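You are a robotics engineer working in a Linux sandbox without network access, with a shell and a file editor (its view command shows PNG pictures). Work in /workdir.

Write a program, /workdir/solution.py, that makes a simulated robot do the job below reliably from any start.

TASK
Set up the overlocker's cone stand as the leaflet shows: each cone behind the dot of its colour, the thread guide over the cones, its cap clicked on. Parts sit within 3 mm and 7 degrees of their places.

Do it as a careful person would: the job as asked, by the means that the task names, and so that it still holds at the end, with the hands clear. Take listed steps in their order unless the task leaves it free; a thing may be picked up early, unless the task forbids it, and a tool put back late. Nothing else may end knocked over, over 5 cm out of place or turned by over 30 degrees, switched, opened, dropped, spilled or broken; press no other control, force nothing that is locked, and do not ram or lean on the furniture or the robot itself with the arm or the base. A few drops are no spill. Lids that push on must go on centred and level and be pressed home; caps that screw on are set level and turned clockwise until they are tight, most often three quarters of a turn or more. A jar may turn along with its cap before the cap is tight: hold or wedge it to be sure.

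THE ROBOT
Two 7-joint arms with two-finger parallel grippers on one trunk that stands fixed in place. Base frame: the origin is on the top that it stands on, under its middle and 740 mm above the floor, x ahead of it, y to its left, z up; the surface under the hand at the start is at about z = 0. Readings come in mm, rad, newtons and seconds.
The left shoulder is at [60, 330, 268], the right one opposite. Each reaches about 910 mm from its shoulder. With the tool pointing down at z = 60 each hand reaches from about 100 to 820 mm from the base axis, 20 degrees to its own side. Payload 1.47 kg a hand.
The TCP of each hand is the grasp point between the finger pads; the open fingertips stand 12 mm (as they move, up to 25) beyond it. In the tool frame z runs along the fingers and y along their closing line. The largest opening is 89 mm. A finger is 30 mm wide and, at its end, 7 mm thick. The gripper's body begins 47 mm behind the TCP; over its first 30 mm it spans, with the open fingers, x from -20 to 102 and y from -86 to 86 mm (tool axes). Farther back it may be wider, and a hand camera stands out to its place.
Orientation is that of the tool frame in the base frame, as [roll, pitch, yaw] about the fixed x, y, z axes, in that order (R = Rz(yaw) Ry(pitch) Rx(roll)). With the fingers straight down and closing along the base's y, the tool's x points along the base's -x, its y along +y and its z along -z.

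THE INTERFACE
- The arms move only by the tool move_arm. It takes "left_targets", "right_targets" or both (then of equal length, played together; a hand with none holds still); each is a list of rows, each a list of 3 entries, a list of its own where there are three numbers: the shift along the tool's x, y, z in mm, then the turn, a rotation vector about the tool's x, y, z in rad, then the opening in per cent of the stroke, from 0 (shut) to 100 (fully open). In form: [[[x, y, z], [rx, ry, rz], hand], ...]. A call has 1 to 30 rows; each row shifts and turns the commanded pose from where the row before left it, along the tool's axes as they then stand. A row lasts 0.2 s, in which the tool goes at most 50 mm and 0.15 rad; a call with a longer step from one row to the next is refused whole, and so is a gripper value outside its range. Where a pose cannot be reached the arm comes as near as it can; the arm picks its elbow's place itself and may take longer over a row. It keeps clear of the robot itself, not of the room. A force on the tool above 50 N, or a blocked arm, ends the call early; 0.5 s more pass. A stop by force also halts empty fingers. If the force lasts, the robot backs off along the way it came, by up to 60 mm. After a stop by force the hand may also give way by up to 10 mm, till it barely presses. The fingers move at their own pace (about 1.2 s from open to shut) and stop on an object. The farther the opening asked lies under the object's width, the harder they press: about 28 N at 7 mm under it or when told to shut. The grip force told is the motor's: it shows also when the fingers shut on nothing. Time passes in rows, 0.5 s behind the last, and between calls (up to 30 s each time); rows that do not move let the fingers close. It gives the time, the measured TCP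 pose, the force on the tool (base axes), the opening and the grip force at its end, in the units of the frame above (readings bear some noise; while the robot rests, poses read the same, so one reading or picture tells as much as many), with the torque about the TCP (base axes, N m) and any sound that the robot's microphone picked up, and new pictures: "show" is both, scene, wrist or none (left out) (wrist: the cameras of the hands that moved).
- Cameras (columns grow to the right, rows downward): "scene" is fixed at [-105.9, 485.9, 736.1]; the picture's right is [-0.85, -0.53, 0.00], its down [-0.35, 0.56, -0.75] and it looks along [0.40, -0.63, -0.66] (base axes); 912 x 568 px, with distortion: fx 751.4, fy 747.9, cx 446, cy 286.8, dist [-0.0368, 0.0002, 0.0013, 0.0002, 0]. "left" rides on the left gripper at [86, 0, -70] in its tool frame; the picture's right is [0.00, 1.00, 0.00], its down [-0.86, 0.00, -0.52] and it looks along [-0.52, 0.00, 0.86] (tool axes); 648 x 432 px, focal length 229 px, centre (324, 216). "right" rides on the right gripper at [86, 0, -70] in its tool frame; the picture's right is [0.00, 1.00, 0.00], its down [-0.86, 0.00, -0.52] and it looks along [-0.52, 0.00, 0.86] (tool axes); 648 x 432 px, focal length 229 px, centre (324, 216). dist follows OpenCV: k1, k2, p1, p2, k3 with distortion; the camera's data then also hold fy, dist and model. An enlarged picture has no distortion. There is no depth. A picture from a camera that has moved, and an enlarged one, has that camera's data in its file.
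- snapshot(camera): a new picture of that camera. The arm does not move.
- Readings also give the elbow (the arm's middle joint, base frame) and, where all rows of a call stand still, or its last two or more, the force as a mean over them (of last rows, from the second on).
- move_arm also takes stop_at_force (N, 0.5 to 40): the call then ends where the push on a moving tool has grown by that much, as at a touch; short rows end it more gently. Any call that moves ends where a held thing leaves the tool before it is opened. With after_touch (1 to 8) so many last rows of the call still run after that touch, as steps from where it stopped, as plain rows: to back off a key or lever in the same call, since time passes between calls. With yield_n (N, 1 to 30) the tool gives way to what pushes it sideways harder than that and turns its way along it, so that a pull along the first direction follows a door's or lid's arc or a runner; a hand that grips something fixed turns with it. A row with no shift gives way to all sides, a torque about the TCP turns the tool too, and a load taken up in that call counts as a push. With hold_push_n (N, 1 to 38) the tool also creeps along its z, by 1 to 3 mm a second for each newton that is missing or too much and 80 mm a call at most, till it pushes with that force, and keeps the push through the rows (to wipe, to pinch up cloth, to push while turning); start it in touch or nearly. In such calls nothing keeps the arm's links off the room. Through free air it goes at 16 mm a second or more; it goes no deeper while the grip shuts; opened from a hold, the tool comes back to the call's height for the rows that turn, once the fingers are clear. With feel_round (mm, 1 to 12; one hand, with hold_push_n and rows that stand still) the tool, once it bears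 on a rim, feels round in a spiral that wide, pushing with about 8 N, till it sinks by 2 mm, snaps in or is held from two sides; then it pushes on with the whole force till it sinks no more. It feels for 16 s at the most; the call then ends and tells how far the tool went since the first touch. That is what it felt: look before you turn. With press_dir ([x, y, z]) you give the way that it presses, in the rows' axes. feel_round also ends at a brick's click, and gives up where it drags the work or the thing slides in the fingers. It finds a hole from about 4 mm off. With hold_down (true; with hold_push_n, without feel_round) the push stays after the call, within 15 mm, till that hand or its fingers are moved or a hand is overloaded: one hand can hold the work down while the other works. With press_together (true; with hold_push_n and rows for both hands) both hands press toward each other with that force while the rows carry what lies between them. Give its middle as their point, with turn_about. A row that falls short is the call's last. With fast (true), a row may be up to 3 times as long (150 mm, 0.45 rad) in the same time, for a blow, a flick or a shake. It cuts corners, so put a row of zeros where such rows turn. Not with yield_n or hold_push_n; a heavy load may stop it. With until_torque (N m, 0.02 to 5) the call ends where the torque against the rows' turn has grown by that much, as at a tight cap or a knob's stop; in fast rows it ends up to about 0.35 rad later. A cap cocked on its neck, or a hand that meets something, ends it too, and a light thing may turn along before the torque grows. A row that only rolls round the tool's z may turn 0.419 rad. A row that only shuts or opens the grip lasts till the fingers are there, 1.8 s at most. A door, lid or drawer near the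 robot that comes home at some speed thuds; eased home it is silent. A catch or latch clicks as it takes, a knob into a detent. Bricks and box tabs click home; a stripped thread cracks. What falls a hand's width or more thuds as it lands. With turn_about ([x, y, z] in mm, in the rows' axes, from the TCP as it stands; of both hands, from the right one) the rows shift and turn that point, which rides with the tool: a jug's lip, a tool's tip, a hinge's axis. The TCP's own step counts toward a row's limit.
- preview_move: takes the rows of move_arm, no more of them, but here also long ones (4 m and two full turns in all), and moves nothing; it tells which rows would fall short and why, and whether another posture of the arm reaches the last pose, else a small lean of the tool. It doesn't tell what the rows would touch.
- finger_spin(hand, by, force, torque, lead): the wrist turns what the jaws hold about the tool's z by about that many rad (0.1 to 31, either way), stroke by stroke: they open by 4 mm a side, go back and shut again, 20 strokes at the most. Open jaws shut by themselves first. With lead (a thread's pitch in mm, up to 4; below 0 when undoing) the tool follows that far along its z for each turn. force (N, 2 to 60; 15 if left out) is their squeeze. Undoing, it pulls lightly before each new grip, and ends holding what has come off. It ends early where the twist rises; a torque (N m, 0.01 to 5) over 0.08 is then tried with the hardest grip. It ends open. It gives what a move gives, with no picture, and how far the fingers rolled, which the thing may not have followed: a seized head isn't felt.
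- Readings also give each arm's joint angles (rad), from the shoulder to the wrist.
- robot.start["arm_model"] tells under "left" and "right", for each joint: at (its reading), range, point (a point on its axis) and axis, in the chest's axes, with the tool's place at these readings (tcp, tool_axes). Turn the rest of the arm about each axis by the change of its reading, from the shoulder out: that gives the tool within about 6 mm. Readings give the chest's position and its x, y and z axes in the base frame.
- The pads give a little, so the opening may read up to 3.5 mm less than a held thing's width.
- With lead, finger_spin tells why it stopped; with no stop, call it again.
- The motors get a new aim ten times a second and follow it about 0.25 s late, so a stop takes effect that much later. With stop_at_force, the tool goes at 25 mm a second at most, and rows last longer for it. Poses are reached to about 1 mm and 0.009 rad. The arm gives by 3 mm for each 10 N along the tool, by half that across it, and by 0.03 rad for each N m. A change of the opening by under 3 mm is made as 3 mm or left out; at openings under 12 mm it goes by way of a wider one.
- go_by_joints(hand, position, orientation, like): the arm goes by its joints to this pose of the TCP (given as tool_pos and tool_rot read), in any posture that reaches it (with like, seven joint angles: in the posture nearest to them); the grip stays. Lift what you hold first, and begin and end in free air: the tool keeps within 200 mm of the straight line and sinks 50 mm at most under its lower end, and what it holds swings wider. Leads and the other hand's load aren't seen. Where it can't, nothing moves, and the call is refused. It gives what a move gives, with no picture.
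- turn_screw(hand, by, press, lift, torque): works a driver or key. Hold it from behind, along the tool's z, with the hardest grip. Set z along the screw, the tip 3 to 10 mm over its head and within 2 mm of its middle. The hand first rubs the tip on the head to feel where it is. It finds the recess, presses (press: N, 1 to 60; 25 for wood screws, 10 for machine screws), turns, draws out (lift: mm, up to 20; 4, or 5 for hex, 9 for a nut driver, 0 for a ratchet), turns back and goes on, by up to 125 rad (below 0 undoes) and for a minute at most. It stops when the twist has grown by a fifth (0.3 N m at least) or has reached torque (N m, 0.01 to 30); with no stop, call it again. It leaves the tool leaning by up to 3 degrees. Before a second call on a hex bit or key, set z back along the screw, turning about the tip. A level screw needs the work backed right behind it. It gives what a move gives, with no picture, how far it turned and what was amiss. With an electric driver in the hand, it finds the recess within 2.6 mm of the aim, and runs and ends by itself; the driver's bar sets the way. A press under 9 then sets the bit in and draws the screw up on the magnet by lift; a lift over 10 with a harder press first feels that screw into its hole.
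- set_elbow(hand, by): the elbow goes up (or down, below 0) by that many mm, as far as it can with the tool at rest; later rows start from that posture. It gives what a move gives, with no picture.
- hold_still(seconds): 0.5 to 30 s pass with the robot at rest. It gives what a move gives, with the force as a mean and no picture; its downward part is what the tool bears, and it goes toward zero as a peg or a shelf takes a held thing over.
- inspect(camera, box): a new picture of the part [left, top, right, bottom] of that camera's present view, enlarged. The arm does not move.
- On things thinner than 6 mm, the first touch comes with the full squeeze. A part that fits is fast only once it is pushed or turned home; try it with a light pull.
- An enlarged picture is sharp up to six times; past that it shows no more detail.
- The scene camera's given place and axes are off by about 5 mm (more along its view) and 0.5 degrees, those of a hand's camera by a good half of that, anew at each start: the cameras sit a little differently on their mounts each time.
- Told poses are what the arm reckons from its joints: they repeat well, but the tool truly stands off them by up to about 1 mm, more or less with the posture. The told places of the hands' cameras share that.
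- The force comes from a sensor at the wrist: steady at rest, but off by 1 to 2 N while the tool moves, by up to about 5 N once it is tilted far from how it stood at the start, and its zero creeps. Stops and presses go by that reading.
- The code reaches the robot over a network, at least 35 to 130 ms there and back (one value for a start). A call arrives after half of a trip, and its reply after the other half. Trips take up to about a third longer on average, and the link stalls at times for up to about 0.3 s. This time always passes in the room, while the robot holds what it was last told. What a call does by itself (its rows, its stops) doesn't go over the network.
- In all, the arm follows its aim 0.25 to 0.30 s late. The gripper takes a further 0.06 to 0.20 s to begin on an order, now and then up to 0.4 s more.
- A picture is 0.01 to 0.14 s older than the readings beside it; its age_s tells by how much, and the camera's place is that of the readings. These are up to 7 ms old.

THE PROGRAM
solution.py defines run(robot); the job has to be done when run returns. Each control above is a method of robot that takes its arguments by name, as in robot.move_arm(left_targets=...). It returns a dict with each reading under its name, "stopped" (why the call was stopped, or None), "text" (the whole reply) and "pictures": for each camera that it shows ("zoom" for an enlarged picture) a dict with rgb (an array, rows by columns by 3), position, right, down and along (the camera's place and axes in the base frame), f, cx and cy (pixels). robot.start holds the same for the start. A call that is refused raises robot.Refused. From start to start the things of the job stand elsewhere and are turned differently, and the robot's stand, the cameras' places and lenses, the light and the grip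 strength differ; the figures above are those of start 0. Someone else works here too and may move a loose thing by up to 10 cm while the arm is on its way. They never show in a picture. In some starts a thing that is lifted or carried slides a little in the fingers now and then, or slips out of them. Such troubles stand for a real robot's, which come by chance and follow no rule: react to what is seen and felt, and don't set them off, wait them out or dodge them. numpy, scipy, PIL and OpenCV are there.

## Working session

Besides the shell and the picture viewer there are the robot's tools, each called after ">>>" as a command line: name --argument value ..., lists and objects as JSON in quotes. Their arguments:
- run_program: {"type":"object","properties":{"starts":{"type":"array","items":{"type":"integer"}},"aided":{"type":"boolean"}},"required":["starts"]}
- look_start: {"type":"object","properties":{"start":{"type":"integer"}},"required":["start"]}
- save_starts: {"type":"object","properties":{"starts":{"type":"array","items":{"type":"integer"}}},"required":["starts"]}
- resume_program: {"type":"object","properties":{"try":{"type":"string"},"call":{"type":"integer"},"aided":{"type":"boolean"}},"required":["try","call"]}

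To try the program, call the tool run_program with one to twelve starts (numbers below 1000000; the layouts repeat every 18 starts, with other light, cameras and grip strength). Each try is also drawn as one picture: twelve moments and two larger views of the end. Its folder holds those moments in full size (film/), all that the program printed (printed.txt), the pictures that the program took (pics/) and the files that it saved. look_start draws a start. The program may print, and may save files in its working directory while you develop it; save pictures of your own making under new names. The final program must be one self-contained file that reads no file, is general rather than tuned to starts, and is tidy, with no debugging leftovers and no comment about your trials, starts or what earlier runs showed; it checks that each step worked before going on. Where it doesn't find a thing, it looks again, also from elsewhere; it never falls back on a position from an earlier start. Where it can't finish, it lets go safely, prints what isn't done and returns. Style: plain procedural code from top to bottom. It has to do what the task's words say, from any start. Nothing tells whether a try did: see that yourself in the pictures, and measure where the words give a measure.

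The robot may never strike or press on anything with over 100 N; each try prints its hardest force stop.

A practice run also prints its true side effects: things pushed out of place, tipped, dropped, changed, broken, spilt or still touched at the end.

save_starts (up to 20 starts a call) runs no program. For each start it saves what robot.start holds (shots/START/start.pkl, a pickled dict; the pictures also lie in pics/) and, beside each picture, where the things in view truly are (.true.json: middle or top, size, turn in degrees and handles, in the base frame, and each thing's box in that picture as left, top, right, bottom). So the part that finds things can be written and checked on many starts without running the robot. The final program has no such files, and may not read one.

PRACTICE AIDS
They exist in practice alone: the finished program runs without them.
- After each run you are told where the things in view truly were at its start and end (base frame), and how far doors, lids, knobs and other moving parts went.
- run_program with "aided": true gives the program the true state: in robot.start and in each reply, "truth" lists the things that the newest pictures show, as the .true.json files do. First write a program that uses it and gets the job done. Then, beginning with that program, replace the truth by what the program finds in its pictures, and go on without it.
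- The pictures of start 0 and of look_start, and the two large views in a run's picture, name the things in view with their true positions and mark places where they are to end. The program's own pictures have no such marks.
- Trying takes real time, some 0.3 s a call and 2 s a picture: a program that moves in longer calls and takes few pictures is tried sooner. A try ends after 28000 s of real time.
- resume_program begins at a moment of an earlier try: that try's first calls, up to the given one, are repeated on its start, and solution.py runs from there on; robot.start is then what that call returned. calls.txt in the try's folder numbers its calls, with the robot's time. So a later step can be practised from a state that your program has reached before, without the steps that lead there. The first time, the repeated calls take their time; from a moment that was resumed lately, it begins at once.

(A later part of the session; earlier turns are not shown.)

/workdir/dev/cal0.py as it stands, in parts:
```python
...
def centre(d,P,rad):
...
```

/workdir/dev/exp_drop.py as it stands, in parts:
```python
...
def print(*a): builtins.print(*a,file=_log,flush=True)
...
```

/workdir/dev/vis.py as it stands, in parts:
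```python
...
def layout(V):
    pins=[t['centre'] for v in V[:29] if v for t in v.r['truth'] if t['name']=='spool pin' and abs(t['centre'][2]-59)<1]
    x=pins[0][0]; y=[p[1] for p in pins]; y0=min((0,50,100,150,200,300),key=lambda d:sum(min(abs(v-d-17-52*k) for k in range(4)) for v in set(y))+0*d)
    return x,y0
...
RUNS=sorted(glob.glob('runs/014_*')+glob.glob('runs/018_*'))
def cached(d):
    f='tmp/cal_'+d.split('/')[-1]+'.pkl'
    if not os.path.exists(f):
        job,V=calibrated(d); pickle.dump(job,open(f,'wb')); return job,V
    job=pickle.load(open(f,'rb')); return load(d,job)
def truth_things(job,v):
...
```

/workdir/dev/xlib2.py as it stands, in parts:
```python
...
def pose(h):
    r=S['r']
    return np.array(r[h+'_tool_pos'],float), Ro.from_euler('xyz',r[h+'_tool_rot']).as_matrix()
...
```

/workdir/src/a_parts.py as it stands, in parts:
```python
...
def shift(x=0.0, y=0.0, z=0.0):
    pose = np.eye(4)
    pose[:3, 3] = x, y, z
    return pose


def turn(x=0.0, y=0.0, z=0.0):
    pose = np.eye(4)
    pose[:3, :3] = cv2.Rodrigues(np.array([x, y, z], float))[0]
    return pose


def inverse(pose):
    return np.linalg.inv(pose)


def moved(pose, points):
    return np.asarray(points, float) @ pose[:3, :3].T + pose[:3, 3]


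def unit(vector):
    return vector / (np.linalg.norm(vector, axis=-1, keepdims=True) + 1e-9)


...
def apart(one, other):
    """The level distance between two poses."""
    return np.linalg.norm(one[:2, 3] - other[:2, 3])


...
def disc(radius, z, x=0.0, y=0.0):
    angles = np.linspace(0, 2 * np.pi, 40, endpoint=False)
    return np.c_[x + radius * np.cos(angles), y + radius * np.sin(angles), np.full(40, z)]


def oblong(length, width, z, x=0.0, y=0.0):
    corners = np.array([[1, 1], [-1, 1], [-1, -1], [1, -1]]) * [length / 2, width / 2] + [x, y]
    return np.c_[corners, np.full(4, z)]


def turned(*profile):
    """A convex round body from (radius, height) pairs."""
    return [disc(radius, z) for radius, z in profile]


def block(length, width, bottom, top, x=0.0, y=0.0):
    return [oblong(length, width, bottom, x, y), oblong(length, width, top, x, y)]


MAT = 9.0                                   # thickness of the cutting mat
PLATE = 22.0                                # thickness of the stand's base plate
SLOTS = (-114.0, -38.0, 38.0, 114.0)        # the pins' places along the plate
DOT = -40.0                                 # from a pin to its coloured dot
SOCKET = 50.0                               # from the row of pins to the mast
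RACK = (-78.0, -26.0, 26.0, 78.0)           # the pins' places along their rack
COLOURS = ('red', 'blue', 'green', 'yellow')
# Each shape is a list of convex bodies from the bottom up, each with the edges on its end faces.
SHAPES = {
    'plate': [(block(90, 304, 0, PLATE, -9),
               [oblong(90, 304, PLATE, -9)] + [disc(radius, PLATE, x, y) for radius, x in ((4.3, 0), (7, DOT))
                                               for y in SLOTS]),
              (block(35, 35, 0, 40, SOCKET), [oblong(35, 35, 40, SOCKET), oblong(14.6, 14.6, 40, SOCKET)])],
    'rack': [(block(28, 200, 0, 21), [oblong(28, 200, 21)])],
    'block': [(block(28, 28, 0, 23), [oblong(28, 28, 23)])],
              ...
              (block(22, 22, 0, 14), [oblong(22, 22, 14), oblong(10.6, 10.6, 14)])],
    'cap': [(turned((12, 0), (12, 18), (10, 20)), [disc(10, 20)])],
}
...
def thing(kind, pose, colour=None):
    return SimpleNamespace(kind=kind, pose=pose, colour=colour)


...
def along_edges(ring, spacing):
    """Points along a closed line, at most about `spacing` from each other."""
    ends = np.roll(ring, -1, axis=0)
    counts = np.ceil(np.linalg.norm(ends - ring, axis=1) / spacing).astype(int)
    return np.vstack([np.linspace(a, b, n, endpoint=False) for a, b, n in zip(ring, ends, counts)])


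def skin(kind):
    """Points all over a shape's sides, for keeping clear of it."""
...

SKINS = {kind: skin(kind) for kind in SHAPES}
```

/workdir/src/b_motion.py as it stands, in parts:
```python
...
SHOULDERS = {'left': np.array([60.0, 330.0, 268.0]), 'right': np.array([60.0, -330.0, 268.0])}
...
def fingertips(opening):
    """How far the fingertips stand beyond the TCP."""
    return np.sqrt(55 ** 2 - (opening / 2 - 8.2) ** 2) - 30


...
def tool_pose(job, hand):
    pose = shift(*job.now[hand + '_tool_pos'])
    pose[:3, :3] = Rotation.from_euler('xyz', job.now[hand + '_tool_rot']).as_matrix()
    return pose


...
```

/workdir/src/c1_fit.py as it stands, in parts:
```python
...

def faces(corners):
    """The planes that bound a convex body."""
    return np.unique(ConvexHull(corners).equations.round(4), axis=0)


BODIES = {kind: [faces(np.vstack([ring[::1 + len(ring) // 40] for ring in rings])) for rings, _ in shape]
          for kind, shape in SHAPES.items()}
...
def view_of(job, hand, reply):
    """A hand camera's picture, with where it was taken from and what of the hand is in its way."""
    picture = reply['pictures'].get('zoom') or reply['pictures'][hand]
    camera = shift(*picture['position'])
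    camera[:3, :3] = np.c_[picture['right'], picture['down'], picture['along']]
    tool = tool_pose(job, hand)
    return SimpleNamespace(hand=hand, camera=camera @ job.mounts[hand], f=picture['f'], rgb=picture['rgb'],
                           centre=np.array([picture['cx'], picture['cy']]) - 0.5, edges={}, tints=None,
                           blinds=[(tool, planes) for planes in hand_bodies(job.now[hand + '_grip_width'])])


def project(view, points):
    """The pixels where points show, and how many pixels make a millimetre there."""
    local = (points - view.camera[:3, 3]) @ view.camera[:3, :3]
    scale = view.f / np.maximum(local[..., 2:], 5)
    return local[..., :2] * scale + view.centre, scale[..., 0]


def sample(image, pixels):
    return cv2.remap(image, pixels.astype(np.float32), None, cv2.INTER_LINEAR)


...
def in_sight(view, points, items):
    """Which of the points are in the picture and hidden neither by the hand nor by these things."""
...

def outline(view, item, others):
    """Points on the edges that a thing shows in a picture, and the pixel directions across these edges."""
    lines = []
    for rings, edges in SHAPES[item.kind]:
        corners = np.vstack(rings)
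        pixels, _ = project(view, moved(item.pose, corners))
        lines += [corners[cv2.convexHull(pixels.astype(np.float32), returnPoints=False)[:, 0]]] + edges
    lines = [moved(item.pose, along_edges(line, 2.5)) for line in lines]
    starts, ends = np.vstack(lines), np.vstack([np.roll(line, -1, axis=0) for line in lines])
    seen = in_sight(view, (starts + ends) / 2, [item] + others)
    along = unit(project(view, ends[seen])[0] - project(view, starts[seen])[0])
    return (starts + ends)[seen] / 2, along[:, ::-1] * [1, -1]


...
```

View /workdir/tmp/m.png

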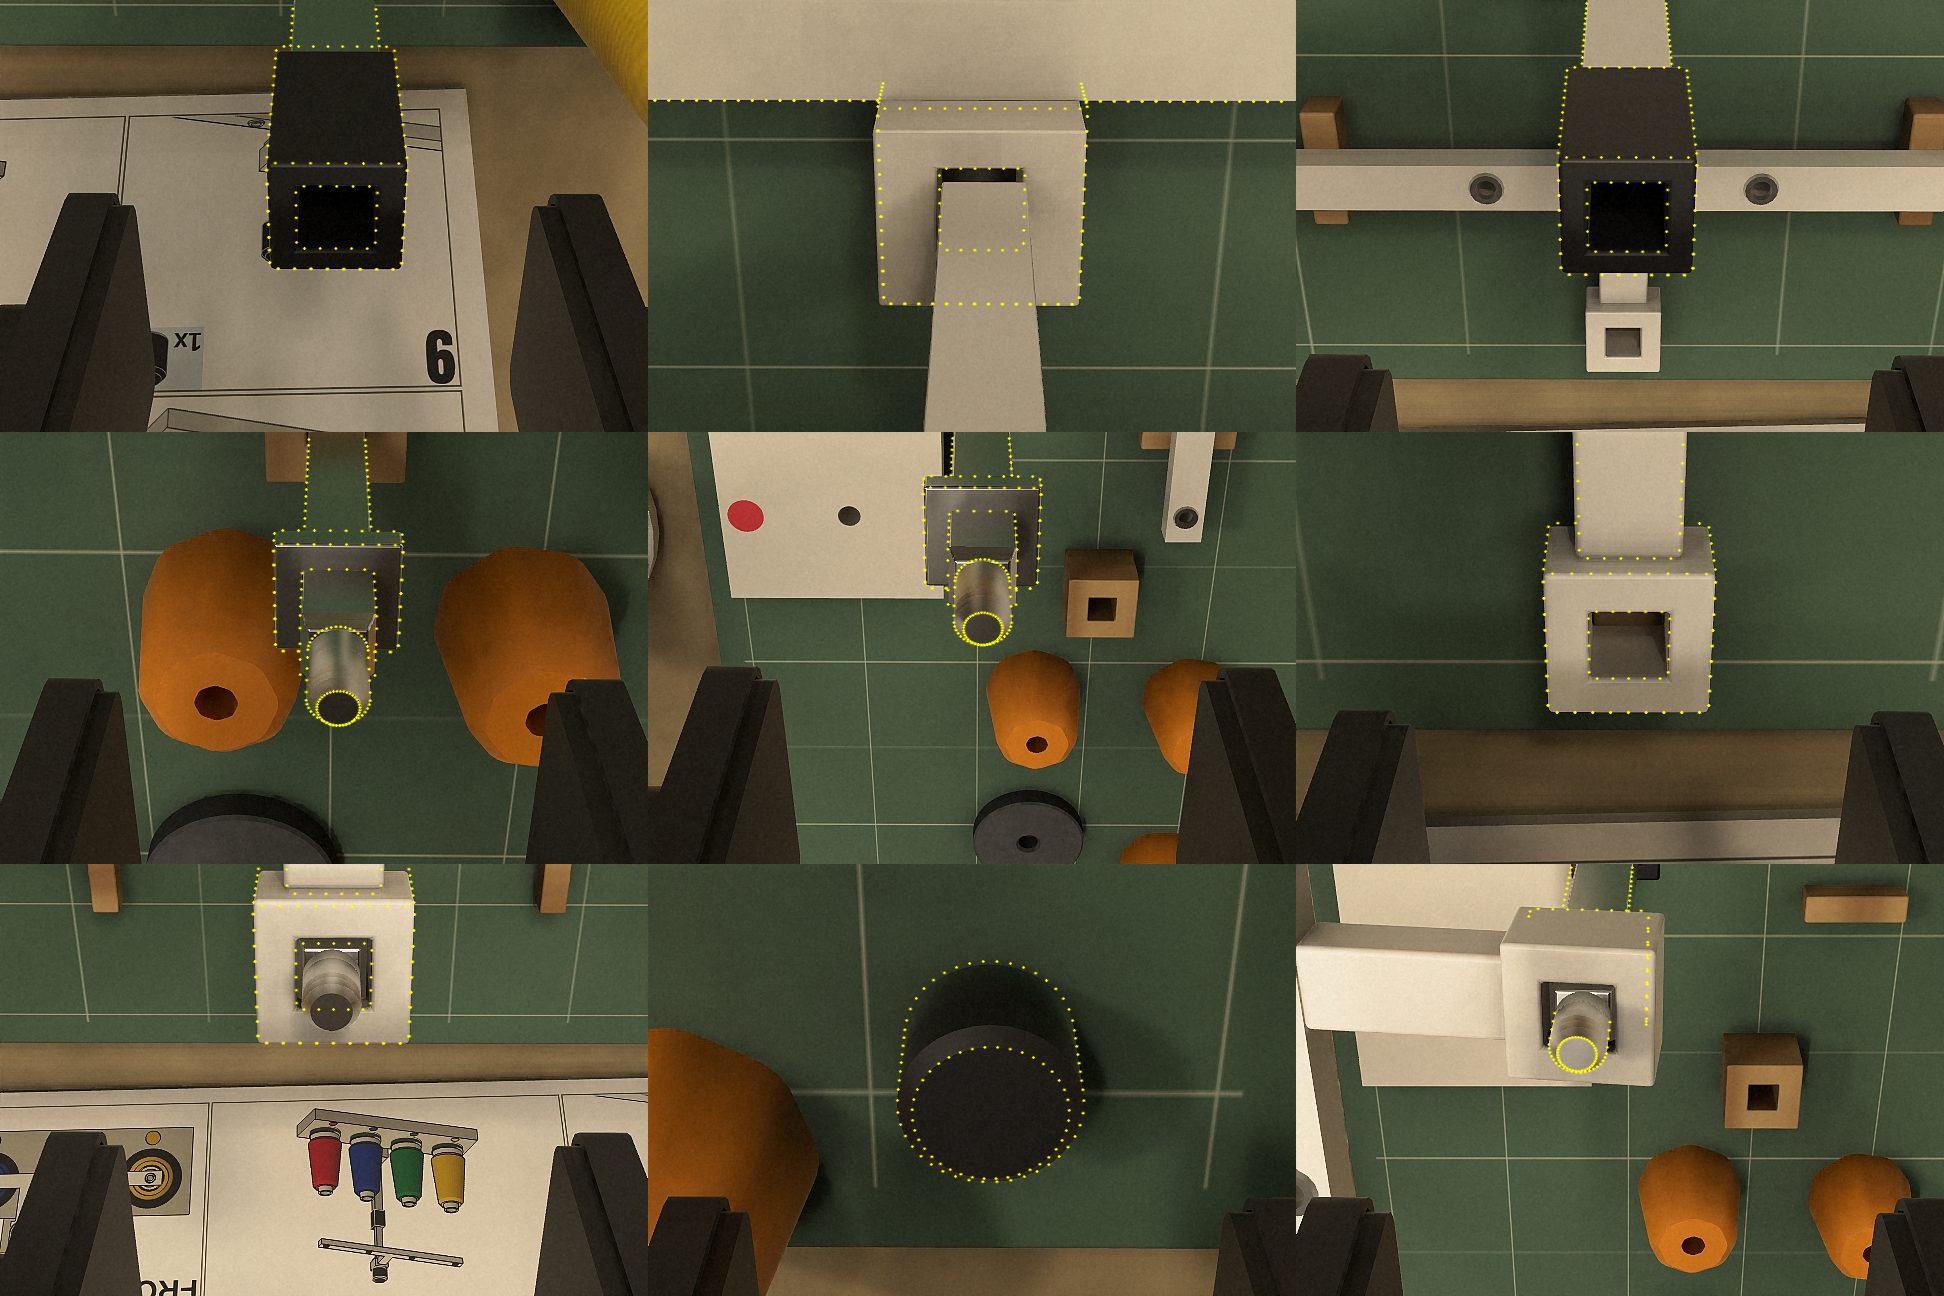

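```bash
cd /workdir && python3 - <<'E'
s=open('src/a_parts.py').read()
s=s.replace("(block(35, 35, 0, 40, SOCKET), [oblong(35, 35, 40, SOCKET), oblong(14.6, 14.6, 40, SOCKET)])],","(block(31.5, 35, 0, 40, 51.75), [oblong(31.5, 35, 40, 51.75), oblong(14.6, 14.6, 40, SOCKET)])],")
s=s.replace("'cap': [(turned((12, 0), (12, 18), (10, 20)), [disc(10, 20)])],","'cap': [(turned((11.8, 0), (11.8, 17.5), (9.7, 20)), [disc(11.8, 0), disc(4.2, 0), disc(11.8, 17.5), disc(9.7, 20)])],")
open('src/a_parts.py','w').write(s)
E
cat > src/c2_find.py <<'E'


# ---------------------------------------------------------------- finding things by their colour

def log_colours(rgb):
    """Redness, blueness and brightness, such that a change of light only adds a constant."""
    red, green, blue = np.moveaxis(np.log(rgb + np.float32(4)), -1, 0)
    return np.stack([red - green, blue - green, green], axis=-1)


def white_in(views):
    """What white looks like in one camera: the colour of the lightest patches that are not burnt out."""
    pixels = np.vstack([view.rgb[:len(view.rgb) // 2].reshape(-1, 3) for view in views])
    pixels = pixels[pixels.max(axis=1) < 250]
    lightness = pixels.min(axis=1)
    return np.median(log_colours(pixels[lightness >= np.percentile(lightness, 97)]), axis=0)
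E
cat > tmp/t6.py <<'E'
import sys; sys.path.insert(0,'/workdir/dev')
from vis import *
S={}
for d in RUNS:
    job,V=cached(d)
    W={h:white_in([v for v in V[:15] if v.hand==h and v.r['tag']=='survey']) for h in SHOULDERS}
    x,y0=layout(V); al={}
    for v in V[:29]:
        for t in truth_things(job,v): al[(t.kind,round(t.centre[0]/20),round(t.centre[1]/20))]=t
    TT=list(al.values())+job.built+[thing('thick mast',shift(x+175,y0-35,9)),thing('thin mast',shift(x+125,y0-355,9)),thing('guide',shift(x+205,y0-200,21))]
    loc={}
    for v in V[:29]:
        if v.r['tag']=='survey2': continue
        C=log_colours(cv2.GaussianBlur(v.rgb,(0,0),.8))-W[v.hand]
        def add(name,P,own=None):
            P=P[in_sight(v,P,TT)]
            if len(P): loc.setdefault((name,v.hand),[]).append(sample(C,project(v,P)[0][None])[0])
        for t in TT:
            top={'felt':(disc(15,10.1),disc(21,10.1)),'holder':(disc(9,38.1),disc(18.6,20)),'cap':(disc(3,20.1),disc(6,20.1)),'cone':(disc(27,40),disc(24,70)),'rack':(along_edges(oblong(18,180,21.1),5),),'block':(along_edges(oblong(21,21,23.1),3),),'guide':(along_edges(oblong(4,200,10.1,-50),7),),'plate':(along_edges(oblong(50,280,22.1,-2),7),)}.get(t.kind)
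            if not top: continue
            P=moved(t.pose,np.vstack(top))
            if t.kind in('holder','cone'):
                n=unit((P-t.pose[:3,3])*[1,1,0]); e=unit(v.camera[:3,3]-P); P=P[((n*e).sum(1)>.25)|(P[:,2]-t.pose[2,3]>37)&(t.kind=='holder')]
            add(t.colour or t.kind,P)
        for c,y in zip(COLOURS,SLOTS): add('dot '+c,moved(job.plate.pose,disc(2,22.1,DOT,y)))
        add('mat',moved(job.mat,along_edges(oblong(220,800,.1),7)))
        add('table',moved(job.mat,along_edges(oblong(10,300,-9,-165),7)))
    for (n,h),a in loc.items():
        a=np.vstack(a)
        if len(a)>30: S.setdefault(n,[]).append(np.percentile(a,[10,50,90],axis=0))
for n,a in S.items():
    a=np.array(a); print('%-11s'%n,len(a),'lo',a[:,0].min(0),'hi',a[:,2].max(0),'| med range',a[:,1].min(0),a[:,1].max(0))
E
python3 tmp/t6.py
```

```text
felt        24 lo [-0.24 -0.23 -1.68] hi [ 0.1   0.12 -0.38] | med range [-0.06 -0.08 -1.4 ] [ 0.02  0.11 -0.71]
holder      24 lo [-0.22 -1.24 -1.37] hi [ 0.52 -0.04 -0.05] | med range [ 0.17 -1.04 -0.84] [ 0.47 -0.3  -0.29]
green       21 lo [-1.36 -0.57 -1.78] hi [-0.19 -0.25 -0.53] | med range [-1.2  -0.54 -1.54] [-0.99 -0.42 -0.84]
red         24 lo [ 0.92 -0.17 -2.4 ] hi [ 1.49  0.29 -1.38] | med range [ 1.22  0.11 -2.12] [ 1.36  0.23 -1.56]
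plate       24 lo [-0.1  -0.05 -0.46] hi [0.04 0.15 0.32] | med range [-0.04 -0.03 -0.22] [0.01 0.06 0.29]
rack        24 lo [ 0.12 -0.37 -1.19] hi [ 0.26 -0.2  -0.11] | med range [ 0.15 -0.33 -0.92] [ 0.21 -0.25 -0.27]
dot red     24 lo [ 0.01 -0.03 -2.11] hi [1.56 0.34 0.06] | med range [ 0.03 -0.01 -1.88] [ 1.36  0.25 -0.09]
dot blue    24 lo [-0.43 -0.03 -1.31] hi [0.01 0.85 0.12] | med range [-0.28  0.12 -1.13] [-0.02  0.72 -0.22]
dot green   24 lo [-1.04 -0.43 -0.72] hi [0.01 0.08 0.24] | med range [-0.67 -0.35 -0.57] [-0.41 -0.2   0.05]
dot yellow  24 lo [-0.08 -1.24 -0.46] hi [0.19 0.05 0.31] | med range [-0.02 -0.91 -0.39] [ 0.18 -0.47  0.23]
mat         24 lo [-0.3  -0.18 -1.21] hi [-0.04 -0.07 -0.34] | med range [-0.29 -0.16 -0.98] [-0.23 -0.09 -0.48]
table       24 lo [ 0.04 -0.26 -0.93] hi [ 0.13 -0.07  0.1 ] | med range [ 0.06 -0.24 -0.51] [ 0.11 -0.15  0.  ]
yellow      22 lo [ 0.14 -1.67 -1.13] hi [ 0.24 -0.67 -0.12] | med range [ 0.16 -1.51 -0.82] [ 0.23 -1.26 -0.31]
blue        23 lo [-0.54  0.05 -2.  ] hi [ 0.04  0.86 -0.79] | med range [-0.46  0.66 -1.74] [-0.31  0.8  -1.19]
block       24 lo [-0.05 -0.47 -1.49] hi [ 0.26 -0.14 -0.24] | med range [ 0.18 -0.36 -1.04] [ 0.24 -0.26 -0.58]
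guide       24 lo [-0.11 -0.06 -0.78] hi [0.03 0.14 0.31] | med range [-0.03 -0.01 -0.24] [0.02 0.05 0.25]
```

```bash
cd /workdir && python3 - <<'E'
s=open('src/a_parts.py').read()
s=s.replace("SHAPES = {\n","SHAPES = {\n    'mat': [(block(265, 870, 0, 9), [oblong(265, 870, 9)])],\n")
s=s.replace("""    'rack': [(block(28, 200, 0, 21), [oblong(28, 200, 21)])],""","""    'rack': [(block(28, 200, 0, 21), [oblong(28, 200, 21)] + [disc(4.4, 21, 0, y) for y in RACK])],""")
s=s.replace("MAT = 9.0                                   # thickness of the cutting mat\n","")
open('src/a_parts.py','w').write(s)

s=open('src/c1_fit.py').read()
a=s.index("def faces(corners)"); b=s.index("def outline(")
s=s[:a]+'''BODIES = {kind: [np.unique(ConvexHull(np.vstack([ring[::1 + len(ring) // 40] for ring in rings])).equations.round(4), axis=0)
                 for rings, _ in shape] for kind, shape in SHAPES.items()}


def project(view, points):
    """The pixels where points show, and how many pixels make a millimetre there."""
    local = (points - view.camera[:3, 3]) @ view.camera[:3, :3]
    scale = view.f / np.maximum(local[..., 2:], 5)
    return local[..., :2] * scale + view.centre, scale[..., 0]


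def sample(image, pixels):
    return cv2.remap(image, pixels.astype(np.float32), None, cv2.INTER_LINEAR)


def blot(mask, pixels):
    cv2.fillConvexPoly(mask, cv2.convexHull(pixels.round().astype(np.int32)), 0)


def view_of(job, hand, reply):
    """A hand camera's picture, with where it was taken from and which of it is clear of the hand."""
    picture = reply['pictures'].get('zoom') or reply['pictures'][hand]
    camera = shift(*picture['position'])
    camera[:3, :3] = np.c_[picture['right'], picture['down'], picture['along']]
    view = SimpleNamespace(hand=hand, camera=camera @ job.mounts[hand], f=picture['f'], rgb=picture['rgb'],
                           centre=np.array([picture['cx'], picture['cy']]) - 0.5, edges={},
                           clear=np.pad(np.ones(np.subtract(picture['rgb'].shape[:2], 6), np.float32), 3))
    half = job.now[hand + '_grip_width'] / 2
    finger = np.vstack([oblong(31, 10, fingertips(2 * half) + 1, 0, half + 4.5),
                        oblong(33, 26, -25, 0, half + 12.5), oblong(33, 26, -60, 0, half + 12.5)])
    knuckle = np.vstack([oblong(38, 24, -12, 0, half + 16), oblong(38, half + 30, -60, 0, half / 2 + 35)])
    palm = np.vstack(block(72, 130, -80, -46, -4))
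    for corners in (finger, finger * [1, -1, 1], knuckle, knuckle * [1, -1, 1], palm):
        blot(view.clear, project(view, moved(tool_pose(job, hand), corners))[0])
    return view


def is_behind(eye, points, pose, planes):
    """Which of the points a convex body hides from the eye."""
    heights = moved(inverse(pose), np.vstack([eye, points])) @ planes[:, :3].T + planes[:, 3] + 0.25
    start, end = heights[0], heights[1:]
    crossing = start / (start - end + 1e-9)
    enters = np.where(start > 0, np.where(end > 0, 2, crossing), 0).max(axis=1)
    leaves = np.where((start <= 0) & (end > 0), crossing, 1).min(axis=1)
    return enters < leaves


def in_sight(view, points, items):
    """Which of the points are in the picture and hidden neither by the hand nor by these things."""
    pixels, _ = project(view, points)
    seen = sample(view.clear, pixels[None])[0] > 0.5
    low, high = pixels[seen].min(axis=0, initial=1e6), pixels[seen].max(axis=0, initial=-1e6)
    for item in items:
        covered, _ = project(view, moved(item.pose, CORNERS[item.kind]))
        if (covered.min(axis=0) < high).all() and (covered.max(axis=0) > low).all():
            for planes in BODIES[item.kind]:
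                seen[seen] = ~is_behind(view.camera[:3, 3], points[seen], item.pose, planes)
    return seen


'''+s[b:]
s=s.replace("    lines = [moved(item.pose, along_edges(line, 2.5)) for line in lines]\n","    lines = [moved(item.pose, along_edges(line, max(2.5, np.ptp(CORNERS[item.kind]) / 100))) for line in lines]\n")
open('src/c1_fit.py','w').write(s)

s=open('src/a_parts.py').read()
s=s.replace('''    ends = np.roll(ring, -1, axis=0)
    counts = np.ceil(np.linalg.norm(ends - ring, axis=1) / spacing).astype(int)
    return np.vstack([np.linspace(a, b, n, endpoint=False) for a, b, n in zip(ring, ends, counts)])
''','''    sides = np.roll(ring, -1, axis=0) - ring
    counts = np.ceil(np.linalg.norm(sides, axis=1) / spacing).astype(int)
    side = np.repeat(np.arange(len(ring)), counts)
    share = (np.arange(len(side)) - (np.cumsum(counts) - counts)[side]) / counts[side]
    return ring[side] + share[:, None] * sides[side]
''')
s=s.replace("SKINS = {kind: skin(kind) for kind in SHAPES}\n","SKINS = {kind: skin(kind) for kind in SHAPES}\nCORNERS = {kind: np.vstack([ring for rings, _ in shape for ring in rings]) for kind, shape in SHAPES.items()}\n")
open('src/a_parts.py','w').write(s)
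E
cat > src/c2_find.py <<'E'


# ---------------------------------------------------------------- finding things by their colour

CELL = 3.0                                  # the table is searched in squares of this size

# The lowest and the highest redness, blueness and brightness of each tint, against white.
TINTS = {
    'white': ((-0.13, -0.07, -0.65), (0.07, 0.18, 9)),
    'steel': ((-0.14, -0.07, -1.4), (0.1, 0.25, 9)),
    'dark': ((-0.14, -0.11, -9), (0.14, 0.3, -0.55)),
    'olive': ((-0.45, -0.26, -9), (-0.15, 0, -0.1)),
    'wood': ((0.12, -0.55, -9), (0.33, -0.18, 9)),
    'orange': ((0.33, -9, -9), (0.8, -0.55, 9)),
    'red': ((0.85, -0.3, -9), (9, 9, 9)),
    'blue': ((-0.7, 0.45, -9), (0.2, 9, 9)),
    'green': ((-9, -9, -9), (-0.6, 0, 9)),
    'yellow': ((0, -9, -9), (0.31, -0.8, 9)),
}
TINT_OF = {'mat': 'olive', 'plate': 'white', 'rack': 'wood', 'block': 'wood', 'pin': 'steel', 'felt': 'dark',
           'holder': 'orange', 'thick mast': 'steel', 'thin mast': 'steel', 'guide': 'white', 'cap': 'dark'}

# By how much a thing may be tipped over when it is at rest.
RESTS = {'pin': [1.571], 'holder': [0, 1.692, np.pi], 'cone': [0, 1.669], 'thick mast': [1.556],
         'thin mast': [1.524], 'guide': [0, np.pi], 'cap': [0, 1.571, np.pi]}


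def log_colours(rgb):
    """Redness, blueness and brightness, such that a change of light only adds a constant."""
    red, green, blue = np.moveaxis(np.log(rgb + np.float32(4)), -1, 0)
    return np.stack([red - green, blue - green, green], axis=-1)


def white_in(views):
    """What white looks like in one camera: the colour of the lightest patches that are not burnt out."""
    pixels = np.vstack([view.rgb[view.clear > 0] for view in views])
    pixels = pixels[pixels.max(axis=1) < 250]
    lightness = pixels.min(axis=1)
    return np.median(log_colours(pixels[lightness >= np.percentile(lightness, 97)]), axis=0)


def tinted(job, view, tint):
    """1 where the picture has this tint. Steel also has to stand out from what it lies on."""
    if tint not in view.tints:
        colours = log_colours(cv2.GaussianBlur(view.rgb, (0, 0), 0.7))
        mask = cv2.inRange(colours - job.whites[view.hand], *np.array(TINTS[tint], float)) > 0
        if tint == 'steel':
            background = log_colours(cv2.medianBlur(view.rgb, 1 + 2 * int(view.f / 12)))
            mask &= np.linalg.norm((colours - background) * [1, 1, 0.8], axis=2) > 0.1
        view.tints[tint] = mask.astype(np.float32)
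    return view.tints[tint]


def ground(job, points):
    """The height of the table, or of the mat or the plate, under these points."""
    heights = np.zeros(points.shape[:-1])
    for item in job.built:
        if item.kind in ('mat', 'plate'):
            (low, high), _ = SHAPES[item.kind][0]
            level = moved(inverse(item.pose), points)[..., :2]
            inside = ((level > low[2, :2]) & (level < low[0, :2])).all(axis=-1)
            heights[inside] = np.maximum(heights[inside], item.pose[2, 3] + high[0, 2])
    return heights


def ground_grid(job, low, high):
    """Points all over the ground between two corners."""
    x, y = np.meshgrid(np.arange(low[0], high[0], CELL), np.arange(low[1], high[1], CELL))
    grid = np.dstack([x, y, np.zeros_like(x)])
    grid[..., 2] = ground(job, grid)
    return grid


def votes(job, views, grid, tint, heights, known=()):
    """For each point of the grid, the share of the pictures that show the tint at all these heights over it."""
    total, weight = np.zeros((2, *grid.shape[:2]), np.float32)
    for view in views:
        clear = view.clear.copy()
        for item in known:
            for rings, _ in SHAPES[item.kind]:
                blot(clear, project(view, moved(item.pose, np.vstack(rings)))[0])
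        spots = [project(view, grid + [0, 0, height]) for height in heights]
        seen = np.min([sample(clear, pixels) for pixels, _ in spots], axis=0) * spots[0][1] ** 2
        total += seen * np.min([sample(tinted(job, view, tint), pixels) for pixels, _ in spots], axis=0)
        weight += seen
    return total / (weight + 0.02)


def resting(kind, tip):
    """The pose of a thing that rests tipped over by this angle, with its main body over the origin."""
    pose = turn(y=tip) @ shift(*-np.vstack(SHAPES[kind][0][0]).mean(axis=0))
    return shift(z=-moved(pose, CORNERS[kind])[:, 2].min()) @ pose


def hunches(job, views, grid, kind, tint, tip, known):
    """Poses in which a thing's footprint covers patches of its tint, with how well; the best first."""
    rest = resting(kind, tip)
    bodies = [moved(rest, np.vstack(rings)) for rings, _ in SHAPES[kind]]
    size, height = np.linalg.norm(np.vstack(bodies)[:, :2], axis=1).max(), bodies[0][:, 2].max()
    shares = votes(job, views, grid, tint, [0.2 * height, 0.85 * height] if height > 30 else [0.8 * height], known)
    if shares.max() < 0.3:
        return []
    half = int(size / CELL) + 5
    is_round = len(SHAPES[kind][0][0][0]) > 4 and abs(np.sin(tip)) < 0.5
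    yaws = [0] if is_round else np.arange(0, np.pi, min(0.26, 8 / size))
    best, best_yaw = np.zeros((2, *shares.shape), np.float32)
    for yaw in yaws:
        free = np.ones((2 * half + 1, 2 * half + 1), np.float32)
        for body in bodies:
            blot(free, moved(turn(z=yaw), body)[:, :2] / CELL + half)
        footprint, margin = 1 - free, free - cv2.erode(free, np.ones((7, 7)))
        kernel = footprint / footprint.sum() - margin / margin.sum()
        score = cv2.filter2D(shares, -1, kernel, borderType=cv2.BORDER_CONSTANT)
        best_yaw[score > best], best = yaw, np.maximum(best, score)
    peaks = np.argwhere((best == cv2.dilate(best, np.ones((11, 11)))) & (best > 0.15))
    found = [(best[row, column], shift(*grid[row, column]) @ turn(z=best_yaw[row, column] + flip) @ rest)
             for row, column in peaks for flip in ([0] if is_round else [0, np.pi])]
    return sorted(found, key=lambda hunch: -hunch[0])
E
python3 - <<'E'
s=open('/workdir/src/c1_fit.py').read()
s=s.replace("- 0.5, edges={},\n","- 0.5, edges={}, tints={},\n")
open('/workdir/src/c1_fit.py','w').write(s)
s=open('/workdir/dev/vis.py').read()
s+='''
def prepared(d):
    job,V=cached(d); x,y0=layout(V)
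    job.whites={h:white_in([v for v in V[:15] if v.hand==h and v.r['tag']=='survey']) for h in SHOULDERS}
    al={}
    for v in V[:15][::-1]:
        for t in truth_things(job,v):
            if not any(o.kind==t.kind and apart(o.pose,t.pose)<15 for o in al.values()): al[len(al)]=t
    TT=list(al.values())
    for k,T in (('thick mast',shift(x+175,y0-35,9)),('thin mast',shift(x+125,y0-355,9)),('guide',shift(x+205,y0-200,21))):
        if not any(t.kind==k for t in TT): TT.append(thing(k,T))
    job.built=[thing('mat',job.mat@shift(z=-9))]+job.built
    return job,V,TT
def mid(it): return moved(it.pose,CORNERS[it.kind].mean(0))
'''
open('/workdir/dev/vis.py','w').write(s)
E
cat > tmp/t7.py <<'E'
import sys; sys.path.insert(0,'/workdir/dev')
from vis import *
for d in RUNS[int(sys.argv[1])::2]:
    job,V,TT=prepared(d); W=[v for v in V[:29] if v.r['tag']!='survey2']; built=job.built; out=[d[-7:]]; t0=time.time()
    for kind,tint,n in [('mat',None,1),('plate',None,1),('rack',None,1),('block',None,2),('guide',None,1),('felt',None,4),('holder',None,4),('cap',None,1)]+[('cone',c,1) for c in COLOURS]:
        job.built=[] if kind=='mat' else built[:1] if kind=='plate' else built
        grid=ground_grid(job,(-100,-850),(700,850))
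        H=hunches(job,W if kind not in('mat','plate') else W[:5],grid,kind,tint or TINT_OF[kind],0,[])
        if kind in('mat','plate','rack','block','guide'): H=H[::2]
        tr=[t for t in TT+built if t.kind==kind and t.colour==tint]
        s=[]
        for sc,p in H[:n+2]:
            e=min([np.linalg.norm((moved(p,np.vstack(SHAPES[kind][0][0]).mean(0))-moved(t.pose,np.vstack(SHAPES[kind][0][0]).mean(0)))[:2]) for t in tr],default=999)
            s.append('%.2f:%d'%(sc,e) if e<25 else '%.2f:X'%sc)
        out.append((tint or kind)[:4]+' '+' '.join(s))
    print(' | '.join(out),'%.0fs'%(time.time()-t0),flush=True)
E
(python3 tmp/t7.py 0 & python3 tmp/t7.py 1; wait)
```

```text
_start0 | mat 0.44:16 0.37:X 0.37:X | plat 0.80:2 0.40:X 0.36:X | rack 0.72:0 0.43:X 0.20:X | bloc 0.64:6 0.63:X 0.60:4 0.53:X | guid 0.51:4 0.37:X 0.37:X | felt 0.80:1 0.76:6 0.51:7 0.40:X 0.39:X 0.39:X | hold 0.57:7 0.55:6 0.52:6 0.45:7 | cap 0.59:X 0.54:X 0.51:X | red 0.52:1 | blue 0.47:2 | gree 0.37:2 | yell 0.51:1 6s
start11 | mat 0.48:14 0.43:X 0.37:X | plat 0.80:1 0.46:X 0.41:X | rack 0.60:15 0.22:X 0.22:X | bloc 0.64:3 0.64:3 0.56:X 0.40:X | guid 0.56:2 0.39:X 0.36:X | felt 0.88:1 0.87:2 0.86:1 0.76:3 0.39:X 0.39:X | hold 0.63:4 0.60:4 0.56:4 0.55:4 | cap 0.49:X 0.48:X 0.47:X | red 0.55:4 | blue 0.44:7 | gree 0.19:2 | yell 0.41:6 6s
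start14 | mat 0.46:17 0.39:X 0.30:X | plat 0.80:4 0.43:X 0.38:X | rack 0.72:4 0.31:X 0.26:X | bloc 0.63:X 0.61:6 0.58:11 0.49:X | guid 0.54:2 0.35:X 0.34:X | felt 0.68:9 0.61:4 0.56:4 0.52:8 0.48:X 0.43:X | hold 0.42:7 0.42:5 0.40:7 0.38:5 | cap 0.51:X 0.48:X 0.48:X | red 0.43:5 | blue 0.33:6 | gree 0.30:6 | yell 0.39:8 7s
_start7 | mat 0.37:14 0.35:X 0.33:X | plat 0.61:2 0.44:X 0.43:X | rack 0.43:1 0.16:X | bloc 0.49:3 0.38:X 0.35:X 0.34:3 | guid 0.58:2 0.41:X 0.39:X | felt 0.74:2 0.68:1 0.67:2 0.64:1 0.45:X 0.41:X | hold 0.56:6 0.56:2 0.53:4 0.51:3 | cap 0.61:X 0.48:X 0.48:X | red 0.48:2 | blue 0.43:5 | gree 0.39:2 | yell 0.41:5 7s
start18 | mat 0.45:16 0.38:X 0.34:X | plat 0.75:2 0.39:X 0.37:X | rack 0.72:0 0.32:X 0.30:X | bloc 0.67:6 0.63:X 0.59:4 0.56:X | guid 0.52:2 0.38:X 0.37:X | felt 0.81:1 0.77:3 0.54:2 0.50:X 0.40:X 0.39:X | hold 0.62:7 0.54:6 0.53:6 0.46:5 | cap 0.55:X 0.49:X 0.48:X | red 0.51:1 | blue 0.47:2 | gree 0.37:2 | yell 0.50:1 7s
start22 | mat 0.46:17 0.38:X 0.38:X | plat 0.79:2 0.39:X 0.39:X | rack 0.72:1 0.25:X 0.23:X | bloc 0.67:6 0.63:X 0.60:3 0.55:X | guid 0.55:2 0.40:X 0.40:X | felt 0.86:3 0.85:2 0.82:2 0.75:1 0.41:X 0.39:X | hold 0.66:3 0.63:5 0.56:6 0.53:5 | cap 0.67:X 0.67:X 0.50:X | red 0.51:2 | blue 0.52:3 | gree 0.42:2 | yell 0.48:3 5s
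start24 | mat 0.46:17 0.39:X 0.34:X | plat 0.77:2 0.43:X 0.43:X | rack 0.66:5 0.45:X 0.43:X | bloc 0.65:2 0.62:1 0.58:X 0.48:X | guid 0.48:5 0.37:X 0.34:X | felt 0.81:2 0.72:2 0.63:1 0.61:2 0.42:X 0.42:X | hold 0.56:3 0.54:2 0.45:2 0.41:1 | cap 0.51:X 0.49:X 0.48:X | red 0.52:1 | blue 0.30:2 | gree 0.26:2 | yell 0.47:0 7s
start23 | mat 0.45:17 0.38:X 0.37:X | plat 0.79:2 0.46:X 0.43:X | rack 0.73:1 0.41:X 0.34:X | bloc 0.68:3 0.64:X 0.62:3 0.56:X | guid 0.53:2 0.44:X 0.44:X | felt 0.85:1 0.83:0 0.81:2 0.68:5 0.46:X 0.45:X | hold 0.65:6 0.63:5 0.61:5 0.53:7 | cap 0.67:X 0.49:X 0.49:X | red 0.51:2 | blue 0.45:2 | gree 0.42:2 | yell 0.47:2 6s
start25 | mat 0.48:14 0.40:X 0.37:X | plat 0.79:2 0.42:X 0.42:X | rack 0.75:1 0.43:X 0.19:X | bloc 0.68:3 0.63:X 0.60:3 0.59:X | guid 0.54:5 0.39:X 0.38:X | felt 0.83:1 0.78:2 0.77:2 0.72:1 0.45:X 0.44:X | hold 0.62:4 0.58:4 0.57:2 0.54:3 | cap 0.63:X 0.61:X 0.49:X | red 0.50:4 | blue 0.43:5 | gree 0.41:5 | yell 0.46:4 6s
start27 | mat 0.49:17 0.42:X 0.42:X | plat 0.79:3 0.56:X 0.38:X | rack 0.73:1 0.31:X 0.31:X | bloc 0.63:3 0.62:X 0.58:3 0.55:X | guid 0.54:5 0.38:X 0.37:X | felt 0.81:1 0.79:3 0.77:1 0.69:4 0.46:X 0.43:X | hold 0.61:0 0.59:5 0.58:6 0.52:2 | cap 0.64:X 0.55:X 0.51:X | red 0.48:2 | blue 0.45:3 | gree 0.41:5 | yell 0.47:4 8s
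start29 | mat 0.49:14 0.44:X 0.37:X | plat 0.80:1 0.41:X 0.40:X | rack 0.63:15 0.38:X 0.37:X | bloc 0.65:1 0.65:3 0.57:X 0.45:X | guid 0.54:2 0.40:X 0.38:X | felt 0.90:1 0.88:1 0.88:1 0.80:3 0.44:X 0.40:X | hold 0.66:4 0.64:5 0.62:5 0.58:2 | cap 0.57:X 0.50:X 0.47:X | red 0.53:4 | blue 0.38:7 | gree 0.22:5 0.22:6 0.22:2 | yell 0.42:5 6s
start32 | mat 0.46:20 0.39:X 0.30:X | plat 0.82:4 0.45:X 0.40:X | rack 0.71:1 0.31:X 0.21:X | bloc 0.64:X 0.64:8 0.62:3 0.54:X | guid 0.52:5 0.41:X 0.40:X | felt 0.81:2 0.80:5 0.78:2 0.77:3 0.47:X 0.43:X | hold 0.53:4 0.49:2 0.48:2 0.43:6 | cap 0.63:X 0.61:X 0.49:X | red 0.51:2 | blue 0.45:4 | gree 0.42:3 | yell 0.49:3 6s
```

```bash
cd /workdir && cat > tmp/t8.py <<'E'
import sys; sys.path.insert(0,'/workdir/dev')
from vis import *
ims=[]
for d in ('runs/018_start25','runs/014_start7'):
    job,V,TT=prepared(d); W=[v for v in V[:29] if v.r['tag']!='survey2']
    grid=ground_grid(job,(-100,-850),(700,850)); x,y0=layout(V)
    for tint,h,w in (('olive',[0],W),('dark',[16],W),('white',[20],W)):
        s=votes(job,w,grid,tint,h); im=cv2.cvtColor((np.clip(s,0,1)*255).astype(np.uint8),8)
        P=(moved(job.mat,oblong(265,870,0))[:,:2]-[-100,-850])/3; cv2.polylines(im,[P.round().astype(np.int32)],True,(0,0,255))
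        ims.append(im)
cv2.imwrite('tmp/m.png',cv2.resize(np.hstack(ims),None,fx=1.2,fy=1.2))
E
python3 tmp/t8.py
```

```text
(no output)
```

View /workdir/tmp/m.png

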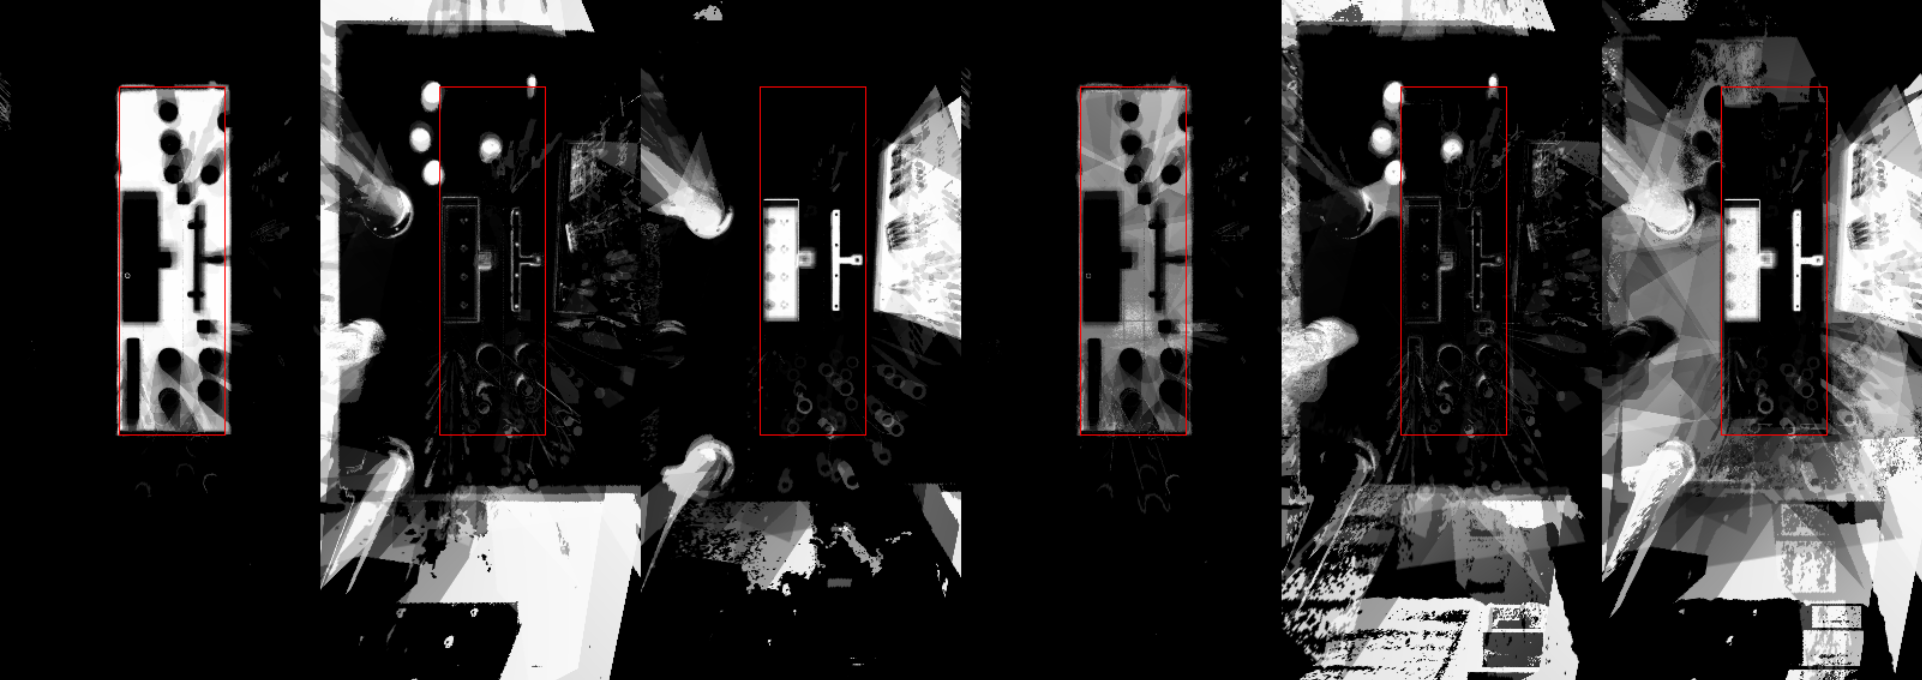

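```bash
cd /workdir && sed -i 's/pixels = np.vstack(\[view.rgb\[view.clear > 0\] for view in views\])/pixels = np.vstack([view.rgb[:len(view.rgb) \/\/ 2].reshape(-1, 3) for view in views])/' src/c2_find.py && cat > tmp/t9.py <<'E'
import sys; sys.path.insert(0,'/workdir/dev')
from vis import *
def setshape(k,sh):
    SHAPES[k]=sh; BODIES[k]=[np.unique(ConvexHull(np.vstack(rings)).equations.round(4),axis=0) for rings,_ in sh]; CORNERS[k]=np.vstack([r for rings,_ in sh for r in rings])
job,V,TT=prepared('runs/018_start25'); W=[v for v in V[:29]]
for k,idx,rng in (('mat',0,([265,270,275,280,285],[860,865,870,875],[9])),('rack',2,([24,26,28,30,32],[196,200,204,208,212],[18,20,21,22,24])),('block',3,([24,26,28,30,32],[0],[20,22,23,24,26])),('block',4,([22,24,26,28,30],[0],[20,22,23,24,26]))):
    me=job.built[idx]; o=[t for t in TT+job.built if t is not me]; p=[r[len(r)//2] for r in rng]
    vs=sorted(W,key=lambda v:-in_sight(v,moved(me.pose,SKINS[k]),[]).mean()*project(v,me.pose[:3,3])[1])[:5]
    def ev(p):
        l,w,h=p; w=w or l; setshape(k,[(block(l,w,0,h),[oblong(l,w,h)])]); it=thing(k,me.pose)
        return fit(vs,it,o,it.pose,(4,4,.1,0,0,.003),(8,8,0)),(it.pose[:3,3]-me.pose[:3,3])
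    for rnd in range(2):
        for j,r in enumerate(rng):
            if len(r)>1: p[j]=max(r,key=lambda x:ev(p[:j]+[x]+p[j+1:])[0])
    print(k,p,ev(p),flush=True)
E
time python3 tmp/t9.py
```

```text
mat [265, 865, 9] (np.float64(0.5454515302497336), array([-3.38, -5.06, -0.03]))
rack [30, 200, 21] (np.float64(0.6653076643306997), array([ 0.13, -0.23,  0.  ]))
block [28, 0, 26] (np.float64(0.46949043073079855), array([-0.44,  0.13,  0.01]))
block [28, 0, 24] (np.float64(0.7165600432839999), array([ 0.25, -0.32,  0.1 ]))
real	0m17.479s
user	0m15.526s
sys	0m0.176s
```

```bash
cd /workdir && cat > tmp/t10.py <<'E'
import sys; sys.path.insert(0,'/workdir/dev')
from vis import *
job,V,TT=prepared('runs/018_start25'); W=V[:29]; ims=[]
C=[moved(job.mat,c) for c in oblong(265,870,0)]+[job.built[3].pose[:3,3]+[0,0,23],job.built[4].pose[:3,3]+[0,0,23],moved(job.mat,[132,0,0]),moved(job.mat,[-132,0,0])]
for c in C:
    g=np.dstack(list(np.meshgrid(np.arange(-30,30,.25),np.arange(-30,30,.25)))+[np.zeros((240,240))])+c
    vs=sorted([v for v in W if in_sight(v,c[None]+disc(20,2),TT).mean()>.7],key=lambda v:-project(v,c)[1]*unit(v.camera[:3,3]-c)[2]**2)[:2]
    col=[]
    for v in (vs*2)[:2]:
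        im=sample(v.rgb[...,::-1].copy(),project(v,g)[0])
        for k in range(0,240,40): im[k,::4]=(0,255,255) if k!=120 else (0,0,255); im[::4,k]=(0,255,255) if k!=120 else (0,0,255)
        col.append(im)
    ims.append(np.vstack(col))
cv2.imwrite('tmp/m.png',np.hstack(ims))
E
python3 tmp/t10.py
```

```text
Traceback (most recent call last):
  File "/workdir/tmp/t10.py", line 13, in <module>
    ims.append(np.vstack(col))
               ~~~~~~~~~^^^^^
ValueError: need at least one array to concatenate
```

View /workdir/tmp/m.png

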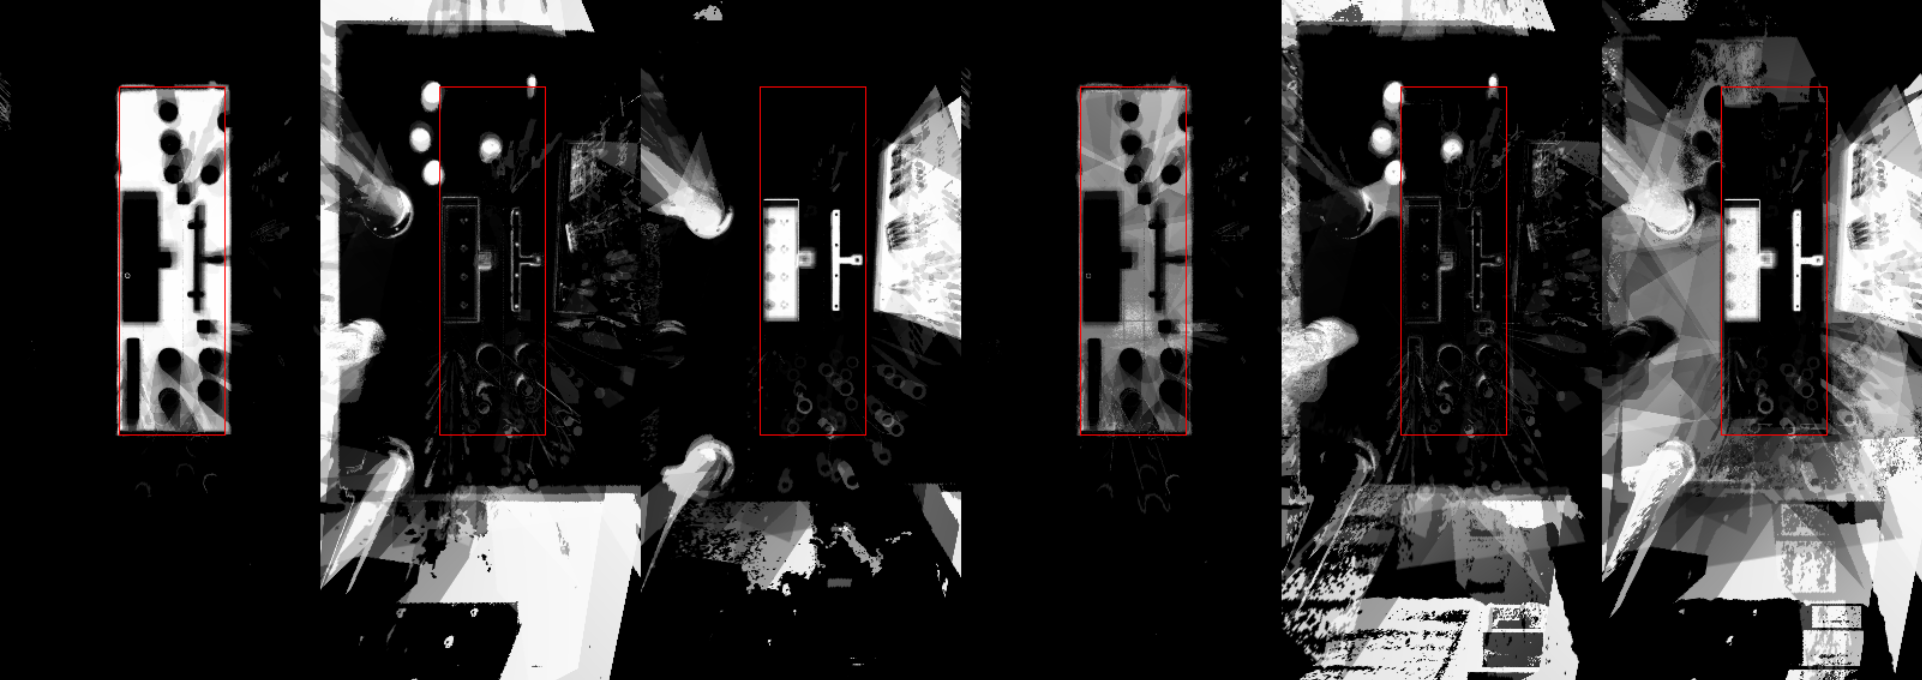

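```bash
cd /workdir && sed -i 's/,TT).mean()>.7\]/,[]).mean()>.7]/' tmp/t10.py && python3 tmp/t10.py
```

```text
(no output)
```

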